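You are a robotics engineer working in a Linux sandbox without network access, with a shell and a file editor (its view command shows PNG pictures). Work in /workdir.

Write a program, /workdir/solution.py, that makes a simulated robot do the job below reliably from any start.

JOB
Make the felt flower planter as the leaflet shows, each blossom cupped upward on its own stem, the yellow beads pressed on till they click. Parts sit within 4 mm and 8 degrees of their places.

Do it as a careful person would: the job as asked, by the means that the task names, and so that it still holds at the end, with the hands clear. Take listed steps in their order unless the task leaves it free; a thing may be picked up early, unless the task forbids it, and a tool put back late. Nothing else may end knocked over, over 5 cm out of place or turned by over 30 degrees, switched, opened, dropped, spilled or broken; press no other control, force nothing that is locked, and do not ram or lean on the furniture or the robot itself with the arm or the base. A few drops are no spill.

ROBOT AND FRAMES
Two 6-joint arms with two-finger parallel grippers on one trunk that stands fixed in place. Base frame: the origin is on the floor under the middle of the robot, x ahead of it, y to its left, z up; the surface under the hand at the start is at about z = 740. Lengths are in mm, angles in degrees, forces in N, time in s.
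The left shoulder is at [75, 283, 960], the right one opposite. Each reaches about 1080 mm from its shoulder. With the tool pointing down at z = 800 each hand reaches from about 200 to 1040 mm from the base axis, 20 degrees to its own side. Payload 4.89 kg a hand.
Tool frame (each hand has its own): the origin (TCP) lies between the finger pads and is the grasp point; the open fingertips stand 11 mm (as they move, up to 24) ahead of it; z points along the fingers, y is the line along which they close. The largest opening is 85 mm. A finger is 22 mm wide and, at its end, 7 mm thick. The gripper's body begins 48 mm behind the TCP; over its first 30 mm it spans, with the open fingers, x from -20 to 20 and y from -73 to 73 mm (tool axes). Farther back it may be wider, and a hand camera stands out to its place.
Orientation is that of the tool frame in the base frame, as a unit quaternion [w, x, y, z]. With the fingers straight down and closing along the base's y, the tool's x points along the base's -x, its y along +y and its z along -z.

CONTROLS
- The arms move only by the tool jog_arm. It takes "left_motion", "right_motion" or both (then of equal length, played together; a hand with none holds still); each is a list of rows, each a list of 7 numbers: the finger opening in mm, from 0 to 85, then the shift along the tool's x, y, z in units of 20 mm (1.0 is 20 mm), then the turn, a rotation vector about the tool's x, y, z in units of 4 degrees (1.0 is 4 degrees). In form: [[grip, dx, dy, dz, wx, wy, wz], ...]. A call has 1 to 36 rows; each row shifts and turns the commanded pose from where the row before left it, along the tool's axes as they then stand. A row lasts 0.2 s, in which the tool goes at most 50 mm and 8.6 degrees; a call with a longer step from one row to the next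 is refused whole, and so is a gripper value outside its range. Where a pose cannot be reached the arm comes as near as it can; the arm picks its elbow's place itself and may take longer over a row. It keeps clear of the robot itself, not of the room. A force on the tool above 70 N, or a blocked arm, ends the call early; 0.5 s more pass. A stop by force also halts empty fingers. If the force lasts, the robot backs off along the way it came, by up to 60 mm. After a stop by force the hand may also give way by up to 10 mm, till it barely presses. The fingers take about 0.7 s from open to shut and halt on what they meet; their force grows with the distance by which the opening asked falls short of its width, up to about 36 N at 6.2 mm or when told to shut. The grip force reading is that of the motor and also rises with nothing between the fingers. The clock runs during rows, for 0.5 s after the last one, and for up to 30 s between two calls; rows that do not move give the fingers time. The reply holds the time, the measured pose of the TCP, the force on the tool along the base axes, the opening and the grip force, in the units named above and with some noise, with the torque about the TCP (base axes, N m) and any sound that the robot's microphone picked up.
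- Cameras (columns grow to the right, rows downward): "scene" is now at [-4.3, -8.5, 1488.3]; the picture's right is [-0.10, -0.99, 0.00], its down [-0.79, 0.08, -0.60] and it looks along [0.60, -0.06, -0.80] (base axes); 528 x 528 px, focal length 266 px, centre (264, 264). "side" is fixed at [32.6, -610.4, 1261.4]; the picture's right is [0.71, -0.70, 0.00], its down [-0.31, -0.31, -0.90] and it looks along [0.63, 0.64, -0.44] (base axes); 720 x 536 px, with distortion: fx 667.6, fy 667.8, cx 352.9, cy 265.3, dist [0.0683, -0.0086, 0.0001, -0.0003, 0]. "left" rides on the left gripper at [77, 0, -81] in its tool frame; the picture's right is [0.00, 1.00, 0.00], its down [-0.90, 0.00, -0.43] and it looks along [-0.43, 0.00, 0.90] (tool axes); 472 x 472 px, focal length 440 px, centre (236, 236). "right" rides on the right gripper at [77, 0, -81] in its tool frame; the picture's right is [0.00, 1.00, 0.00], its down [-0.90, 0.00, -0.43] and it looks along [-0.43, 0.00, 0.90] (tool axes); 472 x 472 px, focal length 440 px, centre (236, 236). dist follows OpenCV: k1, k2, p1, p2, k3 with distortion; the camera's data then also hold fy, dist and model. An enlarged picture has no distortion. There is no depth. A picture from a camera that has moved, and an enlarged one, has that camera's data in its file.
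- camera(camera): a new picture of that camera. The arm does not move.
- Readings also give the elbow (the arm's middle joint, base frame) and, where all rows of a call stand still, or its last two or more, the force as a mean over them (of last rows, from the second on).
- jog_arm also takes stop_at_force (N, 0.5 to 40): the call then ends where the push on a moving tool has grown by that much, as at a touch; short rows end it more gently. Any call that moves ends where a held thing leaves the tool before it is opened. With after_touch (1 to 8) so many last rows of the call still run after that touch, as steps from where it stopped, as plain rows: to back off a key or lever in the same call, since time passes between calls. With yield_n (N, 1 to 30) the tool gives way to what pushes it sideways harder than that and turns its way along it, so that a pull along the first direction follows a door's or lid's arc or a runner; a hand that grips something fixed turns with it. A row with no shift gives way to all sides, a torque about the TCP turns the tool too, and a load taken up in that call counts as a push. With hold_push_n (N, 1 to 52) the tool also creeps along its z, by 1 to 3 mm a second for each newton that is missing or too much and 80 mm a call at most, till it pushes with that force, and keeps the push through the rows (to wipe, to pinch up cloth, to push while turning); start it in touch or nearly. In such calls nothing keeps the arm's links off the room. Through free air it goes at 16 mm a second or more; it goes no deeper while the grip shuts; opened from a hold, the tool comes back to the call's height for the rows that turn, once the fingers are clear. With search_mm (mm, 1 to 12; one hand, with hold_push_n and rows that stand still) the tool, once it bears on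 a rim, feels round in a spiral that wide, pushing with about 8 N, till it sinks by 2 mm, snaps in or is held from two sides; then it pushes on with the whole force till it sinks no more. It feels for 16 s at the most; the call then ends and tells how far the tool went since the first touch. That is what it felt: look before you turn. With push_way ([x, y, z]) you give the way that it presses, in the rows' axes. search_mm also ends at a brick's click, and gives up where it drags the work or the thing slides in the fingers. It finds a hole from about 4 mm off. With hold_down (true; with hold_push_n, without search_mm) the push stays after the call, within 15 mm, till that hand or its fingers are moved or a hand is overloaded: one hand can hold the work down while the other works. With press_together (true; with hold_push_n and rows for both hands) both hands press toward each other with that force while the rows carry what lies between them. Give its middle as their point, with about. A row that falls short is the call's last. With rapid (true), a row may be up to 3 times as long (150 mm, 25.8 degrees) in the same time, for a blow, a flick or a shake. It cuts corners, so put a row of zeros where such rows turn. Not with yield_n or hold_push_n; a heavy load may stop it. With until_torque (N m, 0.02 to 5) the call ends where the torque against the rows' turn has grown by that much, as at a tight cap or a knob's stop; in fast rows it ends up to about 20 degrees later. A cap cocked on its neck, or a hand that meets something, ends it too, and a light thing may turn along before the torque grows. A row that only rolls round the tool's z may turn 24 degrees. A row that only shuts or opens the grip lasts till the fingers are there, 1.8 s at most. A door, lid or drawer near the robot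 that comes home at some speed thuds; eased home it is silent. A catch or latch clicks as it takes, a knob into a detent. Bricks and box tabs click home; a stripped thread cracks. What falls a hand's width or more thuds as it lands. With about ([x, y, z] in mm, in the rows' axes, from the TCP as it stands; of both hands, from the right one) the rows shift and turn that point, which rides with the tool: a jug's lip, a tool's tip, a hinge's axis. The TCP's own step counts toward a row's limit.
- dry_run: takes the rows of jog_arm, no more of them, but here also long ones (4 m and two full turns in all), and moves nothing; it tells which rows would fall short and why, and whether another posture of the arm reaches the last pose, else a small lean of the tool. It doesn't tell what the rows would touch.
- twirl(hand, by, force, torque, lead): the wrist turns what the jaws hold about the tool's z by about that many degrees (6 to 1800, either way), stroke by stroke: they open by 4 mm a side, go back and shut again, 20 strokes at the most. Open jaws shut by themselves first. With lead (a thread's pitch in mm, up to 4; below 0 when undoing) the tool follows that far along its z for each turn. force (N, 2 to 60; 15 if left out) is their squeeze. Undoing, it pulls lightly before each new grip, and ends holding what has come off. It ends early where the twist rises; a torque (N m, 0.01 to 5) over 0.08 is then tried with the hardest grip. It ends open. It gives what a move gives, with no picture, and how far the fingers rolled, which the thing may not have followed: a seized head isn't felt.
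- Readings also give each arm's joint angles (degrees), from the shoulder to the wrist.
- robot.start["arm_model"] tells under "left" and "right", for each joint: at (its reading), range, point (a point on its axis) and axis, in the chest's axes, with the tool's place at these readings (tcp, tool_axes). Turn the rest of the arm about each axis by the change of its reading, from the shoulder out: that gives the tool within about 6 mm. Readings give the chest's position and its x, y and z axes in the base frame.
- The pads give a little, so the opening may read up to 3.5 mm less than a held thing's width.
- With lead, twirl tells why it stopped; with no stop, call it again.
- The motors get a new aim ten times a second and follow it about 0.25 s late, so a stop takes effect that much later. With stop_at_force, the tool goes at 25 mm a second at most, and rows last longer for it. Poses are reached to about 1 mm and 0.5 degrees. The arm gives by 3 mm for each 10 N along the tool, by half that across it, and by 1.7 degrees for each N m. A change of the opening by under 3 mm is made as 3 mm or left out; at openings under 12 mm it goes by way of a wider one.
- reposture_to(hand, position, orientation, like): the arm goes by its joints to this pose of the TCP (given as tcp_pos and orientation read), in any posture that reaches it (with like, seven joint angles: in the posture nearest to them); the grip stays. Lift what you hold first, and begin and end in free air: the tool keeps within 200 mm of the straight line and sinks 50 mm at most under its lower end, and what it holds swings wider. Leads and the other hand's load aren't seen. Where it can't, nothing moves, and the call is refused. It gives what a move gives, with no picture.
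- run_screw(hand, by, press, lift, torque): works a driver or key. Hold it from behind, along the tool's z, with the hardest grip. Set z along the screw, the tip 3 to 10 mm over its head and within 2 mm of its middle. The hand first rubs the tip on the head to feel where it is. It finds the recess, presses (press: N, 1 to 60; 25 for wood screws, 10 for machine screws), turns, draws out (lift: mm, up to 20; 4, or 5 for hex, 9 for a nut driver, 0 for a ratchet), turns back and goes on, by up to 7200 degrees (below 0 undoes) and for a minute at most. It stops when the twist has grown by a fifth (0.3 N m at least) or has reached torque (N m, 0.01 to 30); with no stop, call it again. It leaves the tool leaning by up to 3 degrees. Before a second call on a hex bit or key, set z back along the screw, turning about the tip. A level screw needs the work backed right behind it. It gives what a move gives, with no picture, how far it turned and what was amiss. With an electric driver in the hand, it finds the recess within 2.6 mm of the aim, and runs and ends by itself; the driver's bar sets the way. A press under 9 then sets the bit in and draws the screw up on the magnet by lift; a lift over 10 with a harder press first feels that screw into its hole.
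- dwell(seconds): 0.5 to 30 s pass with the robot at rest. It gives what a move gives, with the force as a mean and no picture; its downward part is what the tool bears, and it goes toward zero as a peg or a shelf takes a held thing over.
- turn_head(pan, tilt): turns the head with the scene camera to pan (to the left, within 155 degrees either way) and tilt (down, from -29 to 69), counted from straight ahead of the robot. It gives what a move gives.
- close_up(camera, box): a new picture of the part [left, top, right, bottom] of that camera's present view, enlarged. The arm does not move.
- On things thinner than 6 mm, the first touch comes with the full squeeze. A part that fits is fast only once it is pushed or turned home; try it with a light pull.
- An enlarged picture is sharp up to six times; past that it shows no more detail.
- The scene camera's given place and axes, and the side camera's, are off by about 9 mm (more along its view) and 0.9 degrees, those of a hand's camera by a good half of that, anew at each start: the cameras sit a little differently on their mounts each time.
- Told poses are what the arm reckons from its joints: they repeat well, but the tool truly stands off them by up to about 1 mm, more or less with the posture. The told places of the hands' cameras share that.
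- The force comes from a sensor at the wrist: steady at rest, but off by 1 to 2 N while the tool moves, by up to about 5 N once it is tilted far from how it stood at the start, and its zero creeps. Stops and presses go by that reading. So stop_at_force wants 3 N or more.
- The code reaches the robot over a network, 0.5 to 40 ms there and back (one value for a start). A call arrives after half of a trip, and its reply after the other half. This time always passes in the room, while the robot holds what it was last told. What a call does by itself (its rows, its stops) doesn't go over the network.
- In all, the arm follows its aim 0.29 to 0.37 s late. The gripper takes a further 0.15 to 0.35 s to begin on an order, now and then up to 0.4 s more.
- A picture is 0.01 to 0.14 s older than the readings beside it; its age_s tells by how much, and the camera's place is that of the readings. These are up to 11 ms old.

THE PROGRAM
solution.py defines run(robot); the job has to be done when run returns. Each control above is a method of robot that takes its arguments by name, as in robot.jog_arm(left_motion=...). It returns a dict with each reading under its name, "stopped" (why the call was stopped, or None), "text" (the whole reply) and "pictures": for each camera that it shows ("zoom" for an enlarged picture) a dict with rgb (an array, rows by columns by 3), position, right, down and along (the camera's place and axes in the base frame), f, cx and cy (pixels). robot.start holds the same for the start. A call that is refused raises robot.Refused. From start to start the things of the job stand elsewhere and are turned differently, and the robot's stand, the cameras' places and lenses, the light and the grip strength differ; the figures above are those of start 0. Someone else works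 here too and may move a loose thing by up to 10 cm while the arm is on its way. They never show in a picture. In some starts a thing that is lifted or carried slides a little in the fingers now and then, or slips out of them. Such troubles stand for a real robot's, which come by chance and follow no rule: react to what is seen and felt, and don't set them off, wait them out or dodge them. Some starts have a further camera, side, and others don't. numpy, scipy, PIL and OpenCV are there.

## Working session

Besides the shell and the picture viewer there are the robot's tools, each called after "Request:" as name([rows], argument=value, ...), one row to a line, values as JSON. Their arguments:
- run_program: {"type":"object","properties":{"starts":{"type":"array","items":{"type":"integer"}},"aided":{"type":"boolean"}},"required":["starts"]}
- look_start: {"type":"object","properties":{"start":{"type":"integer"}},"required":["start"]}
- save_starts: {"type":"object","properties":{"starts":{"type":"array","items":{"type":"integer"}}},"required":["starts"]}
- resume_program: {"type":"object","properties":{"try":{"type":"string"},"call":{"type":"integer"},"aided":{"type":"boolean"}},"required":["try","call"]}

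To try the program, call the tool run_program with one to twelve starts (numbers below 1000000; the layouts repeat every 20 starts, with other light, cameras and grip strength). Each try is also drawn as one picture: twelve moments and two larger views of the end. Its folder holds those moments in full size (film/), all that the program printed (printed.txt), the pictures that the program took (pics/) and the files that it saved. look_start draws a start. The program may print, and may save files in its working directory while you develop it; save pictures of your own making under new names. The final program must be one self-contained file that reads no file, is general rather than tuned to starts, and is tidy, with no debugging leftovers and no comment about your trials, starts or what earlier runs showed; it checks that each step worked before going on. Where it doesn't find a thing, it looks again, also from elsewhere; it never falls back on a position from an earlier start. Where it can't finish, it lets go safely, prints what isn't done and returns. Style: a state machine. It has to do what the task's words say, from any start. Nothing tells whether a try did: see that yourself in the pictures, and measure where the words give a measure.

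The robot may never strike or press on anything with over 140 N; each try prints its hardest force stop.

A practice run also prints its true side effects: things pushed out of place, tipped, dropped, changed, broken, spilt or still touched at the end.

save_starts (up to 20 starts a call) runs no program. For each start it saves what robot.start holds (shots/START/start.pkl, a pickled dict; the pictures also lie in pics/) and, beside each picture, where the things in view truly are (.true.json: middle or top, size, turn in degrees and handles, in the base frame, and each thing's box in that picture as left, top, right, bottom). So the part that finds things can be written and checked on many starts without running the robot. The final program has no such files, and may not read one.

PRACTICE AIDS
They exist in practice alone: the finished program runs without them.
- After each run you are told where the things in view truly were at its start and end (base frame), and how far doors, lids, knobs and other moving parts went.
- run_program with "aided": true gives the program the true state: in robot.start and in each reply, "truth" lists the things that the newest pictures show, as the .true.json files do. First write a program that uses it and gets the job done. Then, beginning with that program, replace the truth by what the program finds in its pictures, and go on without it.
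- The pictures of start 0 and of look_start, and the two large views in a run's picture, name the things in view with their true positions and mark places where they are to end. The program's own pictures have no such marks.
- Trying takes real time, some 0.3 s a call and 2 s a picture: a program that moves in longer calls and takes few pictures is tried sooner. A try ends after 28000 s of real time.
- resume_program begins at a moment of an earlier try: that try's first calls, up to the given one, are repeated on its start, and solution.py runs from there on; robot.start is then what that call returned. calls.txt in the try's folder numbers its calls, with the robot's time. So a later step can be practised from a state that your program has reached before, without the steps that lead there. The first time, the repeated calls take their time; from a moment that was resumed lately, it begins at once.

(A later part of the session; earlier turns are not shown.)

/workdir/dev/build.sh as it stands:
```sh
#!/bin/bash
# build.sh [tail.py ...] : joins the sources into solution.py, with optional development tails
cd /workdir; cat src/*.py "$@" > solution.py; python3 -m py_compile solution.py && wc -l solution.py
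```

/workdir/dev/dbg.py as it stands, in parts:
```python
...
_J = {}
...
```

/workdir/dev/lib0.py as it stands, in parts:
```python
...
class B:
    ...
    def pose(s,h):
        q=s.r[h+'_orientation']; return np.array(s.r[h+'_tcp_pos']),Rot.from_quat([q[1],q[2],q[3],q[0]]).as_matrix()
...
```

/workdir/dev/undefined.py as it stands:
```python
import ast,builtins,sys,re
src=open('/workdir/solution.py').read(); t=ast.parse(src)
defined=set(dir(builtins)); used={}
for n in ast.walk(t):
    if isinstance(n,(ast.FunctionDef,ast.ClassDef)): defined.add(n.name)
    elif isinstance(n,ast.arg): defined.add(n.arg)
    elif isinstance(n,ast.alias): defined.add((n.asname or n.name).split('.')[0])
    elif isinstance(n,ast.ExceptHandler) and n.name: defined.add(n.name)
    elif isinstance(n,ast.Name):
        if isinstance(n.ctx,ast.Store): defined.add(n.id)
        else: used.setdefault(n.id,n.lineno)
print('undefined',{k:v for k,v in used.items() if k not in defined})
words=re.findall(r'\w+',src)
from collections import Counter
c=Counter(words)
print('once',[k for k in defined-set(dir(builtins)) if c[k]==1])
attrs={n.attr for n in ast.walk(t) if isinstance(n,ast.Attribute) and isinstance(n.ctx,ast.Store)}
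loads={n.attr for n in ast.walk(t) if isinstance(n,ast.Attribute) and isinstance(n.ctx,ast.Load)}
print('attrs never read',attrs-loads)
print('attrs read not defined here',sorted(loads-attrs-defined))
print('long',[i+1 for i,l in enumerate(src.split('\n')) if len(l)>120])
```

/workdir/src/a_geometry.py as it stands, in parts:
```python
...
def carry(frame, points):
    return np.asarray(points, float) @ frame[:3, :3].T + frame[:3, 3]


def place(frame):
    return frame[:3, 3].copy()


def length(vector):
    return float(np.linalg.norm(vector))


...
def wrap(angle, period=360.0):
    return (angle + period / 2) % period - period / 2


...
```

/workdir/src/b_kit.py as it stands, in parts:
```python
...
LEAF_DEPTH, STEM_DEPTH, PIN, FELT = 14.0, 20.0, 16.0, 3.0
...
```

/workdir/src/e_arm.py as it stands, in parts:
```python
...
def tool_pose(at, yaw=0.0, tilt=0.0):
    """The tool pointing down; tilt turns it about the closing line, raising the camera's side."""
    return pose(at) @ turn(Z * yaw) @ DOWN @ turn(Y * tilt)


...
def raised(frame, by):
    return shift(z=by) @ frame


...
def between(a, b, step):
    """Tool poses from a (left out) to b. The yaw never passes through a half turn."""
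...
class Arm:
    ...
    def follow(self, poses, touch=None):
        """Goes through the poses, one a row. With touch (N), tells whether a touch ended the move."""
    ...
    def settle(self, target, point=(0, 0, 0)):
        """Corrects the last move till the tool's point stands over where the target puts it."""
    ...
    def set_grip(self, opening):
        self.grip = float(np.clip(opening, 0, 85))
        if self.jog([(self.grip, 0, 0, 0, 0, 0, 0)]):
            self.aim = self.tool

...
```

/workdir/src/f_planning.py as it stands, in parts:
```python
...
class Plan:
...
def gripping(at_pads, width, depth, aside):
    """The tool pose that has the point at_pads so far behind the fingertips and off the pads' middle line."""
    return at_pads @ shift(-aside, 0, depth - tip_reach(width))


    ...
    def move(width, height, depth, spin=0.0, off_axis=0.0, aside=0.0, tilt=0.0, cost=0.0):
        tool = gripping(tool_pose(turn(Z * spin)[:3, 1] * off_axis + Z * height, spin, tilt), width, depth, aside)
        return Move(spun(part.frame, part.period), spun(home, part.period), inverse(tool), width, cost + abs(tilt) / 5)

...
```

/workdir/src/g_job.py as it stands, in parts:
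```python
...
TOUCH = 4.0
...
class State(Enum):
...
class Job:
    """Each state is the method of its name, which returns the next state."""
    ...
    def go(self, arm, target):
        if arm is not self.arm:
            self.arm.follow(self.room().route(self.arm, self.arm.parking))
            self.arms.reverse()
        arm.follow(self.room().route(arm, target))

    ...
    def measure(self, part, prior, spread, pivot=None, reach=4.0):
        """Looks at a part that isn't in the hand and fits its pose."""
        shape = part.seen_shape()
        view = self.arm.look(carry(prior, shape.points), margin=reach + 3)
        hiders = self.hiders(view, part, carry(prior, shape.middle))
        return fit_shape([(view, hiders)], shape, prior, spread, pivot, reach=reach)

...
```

Request:
run_program(starts=[60], aided=true)

```text
start 60: the program ran to its end; ended at 676 s after 491 calls; force stops 0; side effects: planter stem2 is still touched; picture: runs/035_start60/film.png
truly, at the start (base frame, mm): short stem middle [690.0, 260.0, 802.0], turned -90.0 degrees; felt leaf middle [690.0, 40.0, 786.0], turned -90.0 degrees; large purple blossom middle [520.0, 241.0, 764.0], turned -90.0 degrees; small white blossom middle [590.0, -329.0, 764.0], turned -90.0 degrees; long stem middle [690.0, 212.0, 819.0], turned -90.0 degrees; felt leaf middle [690.0, -20.0, 786.0], turned -90.0 degrees; large pink blossom middle [608.0, 241.0, 764.0], turned -90.0 degrees; small purple blossom middle [515.0, -251.0, 764.0], turned -90.0 degrees; short stem middle [690.0, 116.0, 802.0], turned -90.0 degrees; felt leaf middle [690.0, -80.0, 786.0], turned -90.0 degrees; large blue blossom middle [520.0, 153.0, 764.0], turned -90.0 degrees; small pink blossom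 middle [590.0, -251.0, 764.0], turned -90.0 degrees; long stem middle [690.0, 164.0, 819.0], turned -90.0 degrees; felt leaf middle [690.0, -140.0, 786.0], turned -90.0 degrees; large white blossom middle [608.0, 153.0, 764.0], turned -90.0 degrees; small blue blossom middle [515.0, -329.0, 764.0], turned -90.0 degrees
truly, at the end (base frame, mm): short stem middle [690.0, 260.0, 802.0], turned -90.0 degrees; felt leaf middle [690.0, 40.0, 786.0], turned -90.0 degrees; large purple blossom middle [520.0, 241.0, 764.0], turned -90.0 degrees; small white blossom middle [590.0, -329.0, 764.0], turned -90.0 degrees; long stem middle [689.0, 211.0, 895.0], turned -65.0 degrees; felt leaf middle [690.0, -20.0, 786.0], turned -90.0 degrees; large pink blossom middle [608.0, 241.0, 764.0], turned -90.0 degrees; small purple blossom middle [515.0, -251.0, 764.0], turned -90.0 degrees; short stem middle [690.0, 116.0, 802.0], turned -90.0 degrees; felt leaf middle [690.0, -80.0, 786.0], turned -90.0 degrees; large blue blossom middle [520.0, 153.0, 764.0], turned -90.0 degrees; small pink blossom middle [590.0, -251.0, 764.0], turned -90.0 degrees; long stem middle [690.0, 164.0, 819.0], turned -90.0 degrees; felt leaf middle [690.0, -140.0, 786.0], turned -90.0 degrees; large white blossom middle [608.0, 153.0, 764.0], turned -90.0 degrees; small blue blossom middle [515.0, -329.0, 764.0], turned -90.0 degrees
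6 rel 22.5 open 15.6 15.6 f 25.3 -90/0 -90/0 -90/0 -75/0 -75/0 -75/0 [1. 1. 1.]
7 rel 33.8 open 15.6 15.6 f 25.3 -75/0 -75/0 -75/0 -75/0 -75/0 -75/0 [ 0.  1. -4.]
9 rel -33.8 open 15.6 15.6 f 25.1 -75/2 -75/1 -75/1 -75/1 -75/1 -75/2 [ 0.  0. -2.]
16 rel -45.0 open 15.6 15.6 f 25.4 -76/3 -76/1 -76/1 -76/1 -76/1 -76/1 [ 2.  0. -1.]
22 rel 22.5 open 15.6 15.6 f 25.9 -76/0 -76/0 -76/0 -76/0 -77/1 -77/1 [1. 1. 1.]
23 rel 33.8 open 15.6 15.6 f 25.2 -77/0 -77/0 -77/0 -77/0 -77/0 -77/0 [1. 1. 1.]
32 rel -45.0 open 15.6 15.6 f 24.9 -77/0 -77/0 -77/0 -65/0 -65/0 -65/0 [1. 0. 0.]
missed
50 [(np.float64(25.48), np.float64(0.33)), (np.float64(25.56), np.float64(0.27))]
The planter is finished.
```

```bash
cd /workdir; cat > dev/t13.py <<'E'
KEEP = False
def _ty(arm, at):
    t = arm.reply['truth']; t = t['things'] if isinstance(t, dict) else t
    e = min((e for e in t if e['name'] == 'long stem'), key=lambda e: length(np.array(e['centre'])[:2] - at[:2]))
    return e['yaw'], e['tilt'], np.array(e['centre'])
def _choose(self):
    _J['state'] = 'choose'
    part = self.part = next(p for p in self.parts if p.kind == 'stem' and p.sort == 'long' and p.frame[1, 3] > self.kit[1, 3] + 250)
    arm = next(a for a in self.arms if a.name == 'left')
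    arm.grip = 28.0
    base, now, out = part.frame, -90, []
    for k, rel in enumerate((-45, 7, 45, -34, 0, 15, 22.5, -11, 30, 37) * 2):
        yaw = wrap(now + 90 + rel, 90) if abs(now + 90 + rel) > 70 else now + 90 + rel
        tool = gripping(tool_pose(carry(base, Z * (part.shape.top - PIN - 6)), yaw), 16, 14, 0)
        if k == 0:
            self.go(arm, raised(tool, 55))
            base = pose(place(self.measure(part, base, (2, 2, 0.3, 1.5, 1.5, 0), np.zeros(3)).frame))
            tool = gripping(tool_pose(carry(base, Z * (part.shape.top - PIN - 6)), yaw), 16, 14, 0)
        arm.move(tool, 10); arm.settle(tool)
        at = place(tool)
        arm.set_grip(10.5)
        arm.move(raised(arm.aim, 35), 10)
        up, last, events = arm.aim, _ty(arm, at), []
        far = pose((-100, -120, 30)) @ up
        for n in range(5):
            arm.follow((between(up, far, 40) + between(far, up, 40)) * 4 if n else between(arm.aim, up, 40) + (between(up, far, 40) + between(far, up, 40)) * 4)
            arm.settle(up); y = _ty(arm, at)
            if abs(y[0] - last[0]) > 1.5 or abs(y[2][2] - last[2][2]) > 1.5:
                events.append(f'n{n} {y[0] - last[0]:+.0f}deg {y[2][2] - last[2][2]:+.0f}mm')
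            last = y
            if events: break
        out.append(f'{rel}:{events or ""}')
        for dx, dy in ((0, 0), (1.5, 0), (-1.5, 0), (0, 1.5), (0, -1.5), (3, 0), (-3, 0), (0, 3), (0, -3)):
            goal = pose((dx, dy, 0)) @ tool
            arm.move(raised(goal, 26), 5); arm.settle(raised(goal, 26))
            arm.move(raised(arm.aim, -26.5), 3, TOUCH)
            if _ty(arm, at)[2][2] < 823: break
        else:
            out.append('missed'); break
        arm.set_grip(23)
        now = _ty(arm, at)[0]
    print(' '.join(out))
    arm.move(raised(arm.aim, 60))
    self.parts = []
    return State.END
Job.choose = _choose
E
dev/build.sh dev/dbg.py dev/t13.py
```

```text
2336 solution.py
```

Request:
run_program(starts=[60,47], aided=true)

```text
start 60: the program ran to its end; ended at 264 s after 127 calls; force stops 0; side effects: planter stem2 is still touched; picture: runs/036_start60/film.png
truly, at the start (base frame, mm): short stem middle [690.0, 260.0, 802.0], turned -90.0 degrees; felt leaf middle [690.0, 40.0, 786.0], turned -90.0 degrees; large purple blossom middle [520.0, 241.0, 764.0], turned -90.0 degrees; small white blossom middle [590.0, -329.0, 764.0], turned -90.0 degrees; long stem middle [690.0, 212.0, 819.0], turned -90.0 degrees; felt leaf middle [690.0, -20.0, 786.0], turned -90.0 degrees; large pink blossom middle [608.0, 241.0, 764.0], turned -90.0 degrees; small purple blossom middle [515.0, -251.0, 764.0], turned -90.0 degrees; short stem middle [690.0, 116.0, 802.0], turned -90.0 degrees; felt leaf middle [690.0, -80.0, 786.0], turned -90.0 degrees; large blue blossom middle [520.0, 153.0, 764.0], turned -90.0 degrees; small pink blossom middle [590.0, -251.0, 764.0], turned -90.0 degrees; long stem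 middle [690.0, 164.0, 819.0], turned -90.0 degrees; felt leaf middle [690.0, -140.0, 786.0], turned -90.0 degrees; large white blossom middle [608.0, 153.0, 764.0], turned -90.0 degrees; small blue blossom middle [515.0, -329.0, 764.0], turned -90.0 degrees
truly, at the end (base frame, mm): short stem middle [690.0, 260.0, 802.0], turned -90.0 degrees; felt leaf middle [690.0, 40.0, 786.0], turned -90.0 degrees; large purple blossom middle [520.0, 241.0, 764.0], turned -90.0 degrees; small white blossom middle [590.0, -329.0, 764.0], turned -90.0 degrees; long stem middle [695.0, 209.0, 895.0], turned -74.0 degrees; felt leaf middle [690.0, -20.0, 786.0], turned -90.0 degrees; large pink blossom middle [608.0, 241.0, 764.0], turned -90.0 degrees; small purple blossom middle [515.0, -251.0, 764.0], turned -90.0 degrees; short stem middle [690.0, 116.0, 802.0], turned -90.0 degrees; felt leaf middle [690.0, -80.0, 786.0], turned -90.0 degrees; large blue blossom middle [520.0, 153.0, 764.0], turned -90.0 degrees; small pink blossom middle [590.0, -251.0, 764.0], turned -90.0 degrees; long stem middle [690.0, 164.0, 819.0], turned -90.0 degrees; felt leaf middle [690.0, -140.0, 786.0], turned -90.0 degrees; large white blossom middle [608.0, 153.0, 764.0], turned -90.0 degrees; small blue blossom middle [515.0, -329.0, 764.0], turned -90.0 degrees
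-45: 7:['n2 -2deg +1mm'] 45:['n2 +7deg +1mm'] -34: 0:['n3 +11deg -5mm'] missed
The planter is finished.

start 47: the program ran to its end; ended at 946 s after 293 calls; force stops 0; side effects: none; picture: runs/036_start47/film.png
truly, at the start (base frame, mm): short stem middle [690.0, 310.0, 802.0], turned -90.0 degrees; felt leaf middle [690.0, 90.0, 786.0], turned -90.0 degrees; large purple blossom middle [520.0, 291.0, 764.0], turned -90.0 degrees; small white blossom middle [590.0, -279.0, 764.0], turned -90.0 degrees; long stem middle [690.0, 262.0, 819.0], turned -90.0 degrees; felt leaf middle [690.0, 30.0, 786.0], turned -90.0 degrees; large pink blossom middle [608.0, 291.0, 764.0], turned -90.0 degrees; small purple blossom middle [515.0, -201.0, 764.0], turned -90.0 degrees; short stem middle [690.0, 166.0, 802.0], turned -90.0 degrees; felt leaf middle [690.0, -30.0, 786.0], turned -90.0 degrees; large blue blossom middle [520.0, 203.0, 764.0], turned -90.0 degrees; small pink blossom middle [590.0, -201.0, 764.0], turned -90.0 degrees; long stem middle [690.0, 214.0, 819.0], turned -90.0 degrees; felt leaf middle [690.0, -90.0, 786.0], turned -90.0 degrees; large white blossom middle [608.0, 203.0, 764.0], turned -90.0 degrees; small blue blossom middle [515.0, -279.0, 764.0], turned -90.0 degrees
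truly, at the end (base frame, mm): short stem middle [690.0, 310.0, 802.0], turned -90.0 degrees; felt leaf middle [690.0, 90.0, 786.0], turned -90.0 degrees; large purple blossom middle [520.0, 291.0, 764.0], turned -90.0 degrees; small white blossom middle [590.0, -279.0, 764.0], turned -90.0 degrees; long stem middle [690.0, 262.0, 819.0], turned -92.0 degrees; felt leaf middle [690.0, 30.0, 786.0], turned -90.0 degrees; large pink blossom middle [608.0, 291.0, 764.0], turned -90.0 degrees; small purple blossom middle [515.0, -201.0, 764.0], turned -90.0 degrees; short stem middle [690.0, 166.0, 802.0], turned -90.0 degrees; felt leaf middle [690.0, -30.0, 786.0], turned -90.0 degrees; large blue blossom middle [520.0, 203.0, 764.0], turned -90.0 degrees; small pink blossom middle [590.0, -201.0, 764.0], turned -90.0 degrees; long stem middle [690.0, 214.0, 819.0], turned -90.0 degrees; felt leaf middle [690.0, -90.0, 786.0], turned -90.0 degrees; large white blossom middle [608.0, 203.0, 764.0], turned -90.0 degrees; small blue blossom middle [515.0, -279.0, 764.0], turned -90.0 degrees
-45: 7: 45: -34: 0:['n3 +0deg -2mm'] 15: 22.5: -11: 30: 37:['n4 +0deg +2mm'] -45: 7: 45: -34: 0: 15: 22.5: -11: 30: 37:
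The planter is finished.
```

```bash
cd /workdir; dev/build.sh; python3 dev/undefined.py | grep -v "attrs read"; awk 'length > 120 {print FNR}' solution.py; grep -n -i "truth\|open(\|pickle\|imwrite\|debug\|TODO\|start [0-9]\|trial\|run [0-9]\|sleep\|dwell" solution.py; grep -n "print(" solution.py; cat src/a_geometry.py
```

```text
2166 solution.py
undefined {}
once ['insert', '__str__', '__post_init__', 'verify', 'locate', 'find_kit', 'check', 'calibrate', 'finish', 'recover', 'choose', 'feel', 'set_down', 'search']
attrs never read set()
long []
843:            trial = pose(RANDOM.normal(0, size, 3)) @ frame @ turn(RANDOM.normal(0, size * 150 / part.shape.size, 3))
844:            best, frame = max((best, frame), (overlap(trial), trial), key=lambda pair: pair[0])
1247:    def open(self):
1567:                print(f'{self.part or "kit"}: {trouble}')
1571:        print('Not done: ' + ', '.join(missing) if missing else 'The planter is finished.')
2107:            print(f'{part}: it is {shift_off:.0f} mm and {turn_off:.0f} degrees off')
"""Builds the felt flower planter: leaves, stems, large and small blossoms, then the beads.

Lengths are in mm and angles in degrees. A pose is a 4 x 4 matrix. Every part has its own frame,
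with z along its axis and the origin at its foot.
"""
import itertools
from collections import Counter
from contextlib import suppress
from dataclasses import dataclass, replace
from enum import Enum, auto
from functools import lru_cache
from typing import Iterable

import cv2
import numpy as np
from scipy.optimize import least_squares, linear_sum_assignment
from scipy.spatial import cKDTree
from scipy.spatial.transform import Rotation

# ---------------------------------------------------------------------------------------------
# Poses
# ---------------------------------------------------------------------------------------------

X, Y, Z = np.eye(3)
RANDOM = np.random.default_rng(0)


def pose(at=(0, 0, 0), axes=np.eye(3)):
    frame = np.eye(4)
    frame[:3, :3], frame[:3, 3] = axes, at
    return frame


def shift(x=0.0, y=0.0, z=0.0):
    return pose((x, y, z))


def turn(rotation_vector):
    return pose(axes=cv2.Rodrigues(np.radians(np.asarray(rotation_vector, float)))[0])


def rotation_vector(frame):
    return Rotation.from_matrix(frame[:3, :3]).as_rotvec(degrees=True)


def inverse(frame):
    return pose(-frame[:3, :3].T @ frame[:3, 3], frame[:3, :3].T)


def carry(frame, points):
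    return np.asarray(points, float) @ frame[:3, :3].T + frame[:3, 3]


def place(frame):
    return frame[:3, 3].copy()


def length(vector):
    return float(np.linalg.norm(vector))


def unit(vector):
    return vector / max(length(vector), 1e-9)


def angle_between(a, b):
    return float(np.degrees(np.arctan2(length(np.cross(a, b)), a @ b)))


def swing(a, b):
    """The shortest turn that takes direction a to direction b."""
    axis = np.cross(a, b)
    return turn(unit(axis if length(axis) > 1e-9 else X) * angle_between(a, b))


def lean(frame):
    return angle_between(frame[:3, 2], Z)


def heading(frame):
    """The turn about z that is left once the frame is stood upright."""
    return bearing((swing(frame[:3, 2], Z) @ frame)[:3, 0])


def wrap(angle, period=360.0):
    return (angle + period / 2) % period - period / 2


def leaning(at, yaw, slope):
    """A frame whose z leans by slope toward its own -x, as seen from above."""
    return pose(at) @ turn(Z * yaw) @ turn(Y * -slope)


def bearing(vector):
    return float(np.degrees(np.arctan2(vector[1], vector[0])))


def ring(radius, z=0.0, count=32):
    angles = np.linspace(0, 2 * np.pi, count, endpoint=False)
    return np.c_[radius * np.cos(angles), radius * np.sin(angles), np.full(count, float(z))]


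def lathe(*profile):
    return np.vstack([ring(radius, z) for z, radius in profile])


def corners(low, high):
    return np.array(list(itertools.product(*zip(low, high))), float)
```

```bash
cd /workdir; sed -n 30,150p src/d_finding.py
```

```text
def sort_holders(view, kit, parts):
    """Gives each part the holder on which the head's picture shows its colour or length."""
    masks = {colour: view.mask(colour) for colour in BLOSSOM_COLOURS + ('green',)}

    def amount(colour, points):
        return view.lookup(masks[colour], view.project(carry(kit, points))).mean()

    def evidence(part, spot):
        if part.blossom:
            return amount(part.sort, ring(PETALS[part.kind][0] * 0.8, 5) + spot)
        if part.sort == 'long':
            head = np.outer(np.arange(112, 125), Z) + spot
            return max(amount('green', head + Y * aside) for aside in range(-8, 9, 2))
        return 0.0

    for kind, spots in HOLDERS.items():
        group = [part for part in parts if part.kind == kind]
        costs = [[1e-7 * (spot[1] - COLUMNS[part.column]) ** 2 - evidence(part, spot) for spot in spots]
                 for part in group]
        for row, column in zip(*linear_sum_assignment(costs)):
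            group[row].frame, group[row].rests = kit @ pose(spots[column]), 'holder'


def find_leaflet(view, kit):
    """Finds the leaflet's right end, with a margin, as that of the stretch with the most print."""
    ys = np.arange(NOOK[1], 380, 3)
    sheet = Leaflet(LEAFLET_FEET[2]).points(ys, np.arange(110, LEAFLET_HEIGHT, 3)[:, None])
    grey = np.log(view.sample(view.project(carry(kit, sheet)), view.rgb[..., 1]) + 10)
    detail, span = np.hypot(*np.gradient(grey)).clip(max=0.06).mean(0), int(LEAFLET_WIDTH / 3)
    sums = np.convolve(detail, np.ones(span), 'valid')
    return Leaflet(end=ys[sums.argmax()] - 38) if sums.max() > 0.62 * detail.sum() else Leaflet()


def dark_spots(view, z):
    """Where round, dark spots the size of an eyelet lie on a bright level at this height."""
    blue = view.rgb[..., 2]
    ground = cv2.morphologyEx(blue, cv2.MORPH_CLOSE, np.ones((45, 45), np.uint8))
    count, labels = cv2.connectedComponents((blue < 0.7 * ground).astype(np.uint8))
    spots = []
    for label in np.flatnonzero(np.bincount(labels.ravel(), minlength=count)[1:] > 30) + 1:
        points = view.on_level(np.argwhere(labels == label)[:, ::-1], z)
        low, high = np.sqrt(np.linalg.eigvalsh(np.cov(points[:, :2].T)).clip(0))
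        if 1.7 < low and high < min(4.2, 1.35 * low):
            spots.append(points.mean(0))
    return np.array(spots).reshape(-1, 3)


def match_holes(view, kit, reach):
    """The kit's pose shifted and turned onto the holes in the picture, or None."""
    spots, holes = dark_spots(view, kit[2, 3]), carry(kit, HOLES)
    best = (2.0, None, None)
    for spot, hole in itertools.product(spots, holes):
        if length(spot - hole) < reach:
            gaps = np.linalg.norm(holes[:, None] + spot - hole - spots, axis=2)
            near = gaps.min(1) < 12
            worth = near.sum() - 0.01 * length(spot - hole)
            best = max(best, (worth, holes[near], spots[gaps.argmin(1)[near]]), key=lambda entry: entry[0])
    _, holes, spots = best
    if holes is None:
        return None
    a, b = holes - holes.mean(0), spots - spots.mean(0)
    yaw = np.degrees(np.arctan2(np.cross(a, b)[:, 2].sum(), (a * b).sum()))
    return pose(spots.mean(0)) @ turn(Z * yaw) @ pose(-holes.mean(0)) @ kit


def eyelet_pixels(view, kit, numbers):
    """Those of the holes that show well, each as its number and the pixel of its middle."""
    fits = [fit_shape([(view, [])], eyelet_shape(number), kit @ pose(HOLES[number]), (4, 4, 12, 0, 0, 0), reach=5)
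            for number in numbers]
    return [(number, view.project(place(fit.frame))) for number, fit in zip(numbers, fits) if fit.good]


def solve_mount(shots, mount, kit):
    """The camera's pose on the tool and the kit's pose from (tool pose, view, eyelets) shots."""
    def unpack(x):
        return mount @ pose(x[:3]) @ turn(x[3:6]), pose(x[6:9]) @ kit @ turn(Z * x[9])

    def misses(x):
        camera, planter = unpack(x)
        errors = [x[:6] / (60, 60, 60, 6, 6, 6)]
        for tool, view, eyelets in shots:
            for number, pixel in eyelets:
                local = carry(inverse(tool @ camera) @ planter, HOLES[number])
                errors.append(local[:2] - (pixel - view.centre) / view.focal * local[2])
        return np.concatenate(errors)

    result = least_squares(misses, least_squares(misses, np.zeros(10)).x, loss='soft_l1', f_scale=0.25)
    return (*unpack(result.x), float(np.sqrt(np.mean(result.fun[6:] ** 2))))


# ---------------------------------------------------------------------------------------------
# Finding loose parts
# ---------------------------------------------------------------------------------------------

# The slopes that a bead comes to rest at, the step of the turns tried and how far the slope may be off.
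BEAD_ATTITUDES = ((0, 360, 0), (90, 20, 0), (145, 30, 8), (172, 120, 8), (118, 30, 8), (55, 30, 12), (25, 60, 12))


def on_support(view, kit, pixel):
    """The spot on the table or a fixture that the pixel shows."""
    for low, high in FIXTURES:
        point = view.on_level(pixel, kit[2, 3] + high[2])
        local = carry(inverse(kit), point)[:2]
        if np.all((local > low[:2]) & (local < high[:2])):
            break
    return point


def heights(kit, points):
    """How high each point is over the table or the fixture beneath it."""
    local = carry(inverse(kit), points)
    over = (local[:, None, :2] > FIXTURES[:, 0, :2] + 1) & (local[:, None, :2] < FIXTURES[:, 1, :2] - 1)
    return local[:, 2] - FIXTURES[over.all(2).argmax(1), 1, 2]


def in_hole(kit, frame):
    """Whether a part stands with its foot sunk in the planter or a rack."""
    return lean(frame) < 12 and -24 < heights(kit, [place(frame)])[0] < -9
```

```bash
cd /workdir; sed -i 's/            trial = pose(RANDOM/            moved = pose(RANDOM/; s/(overlap(trial), trial)/(overlap(moved), moved)/' src/d_finding.py; dev/build.sh; grep -n "trial\|moved = pose" solution.py; md5sum solution.py; cp solution.py dev/solution_final_a.py; tail -3 runs/033_start63/calls.txt | cut -c1-250; ls runs/033_start63/pics | tail -4; ls runs/033_start63/film
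```

```text
2166 solution.py
843:            moved = pose(RANDOM.normal(0, size, 3)) @ frame @ turn(RANDOM.normal(0, size * 150 / part.shape.size, 3))
3d2f5ad18b6577ffa2215fe72e3dd935  solution.py
365 534.0 s jog_arm
366 534.0 s close_up
367 537.2 s jog_arm
402_zoom.json
402_zoom.png
410_zoom.json
410_zoom.png
00_0s.png
01_20s.png
02_50s.png
03_80s.png
04_103s.png
05_129s.png
06_164s.png
07_210s.png
08_263s.png
09_349s.png
10_435s.png
11_537s.png
```

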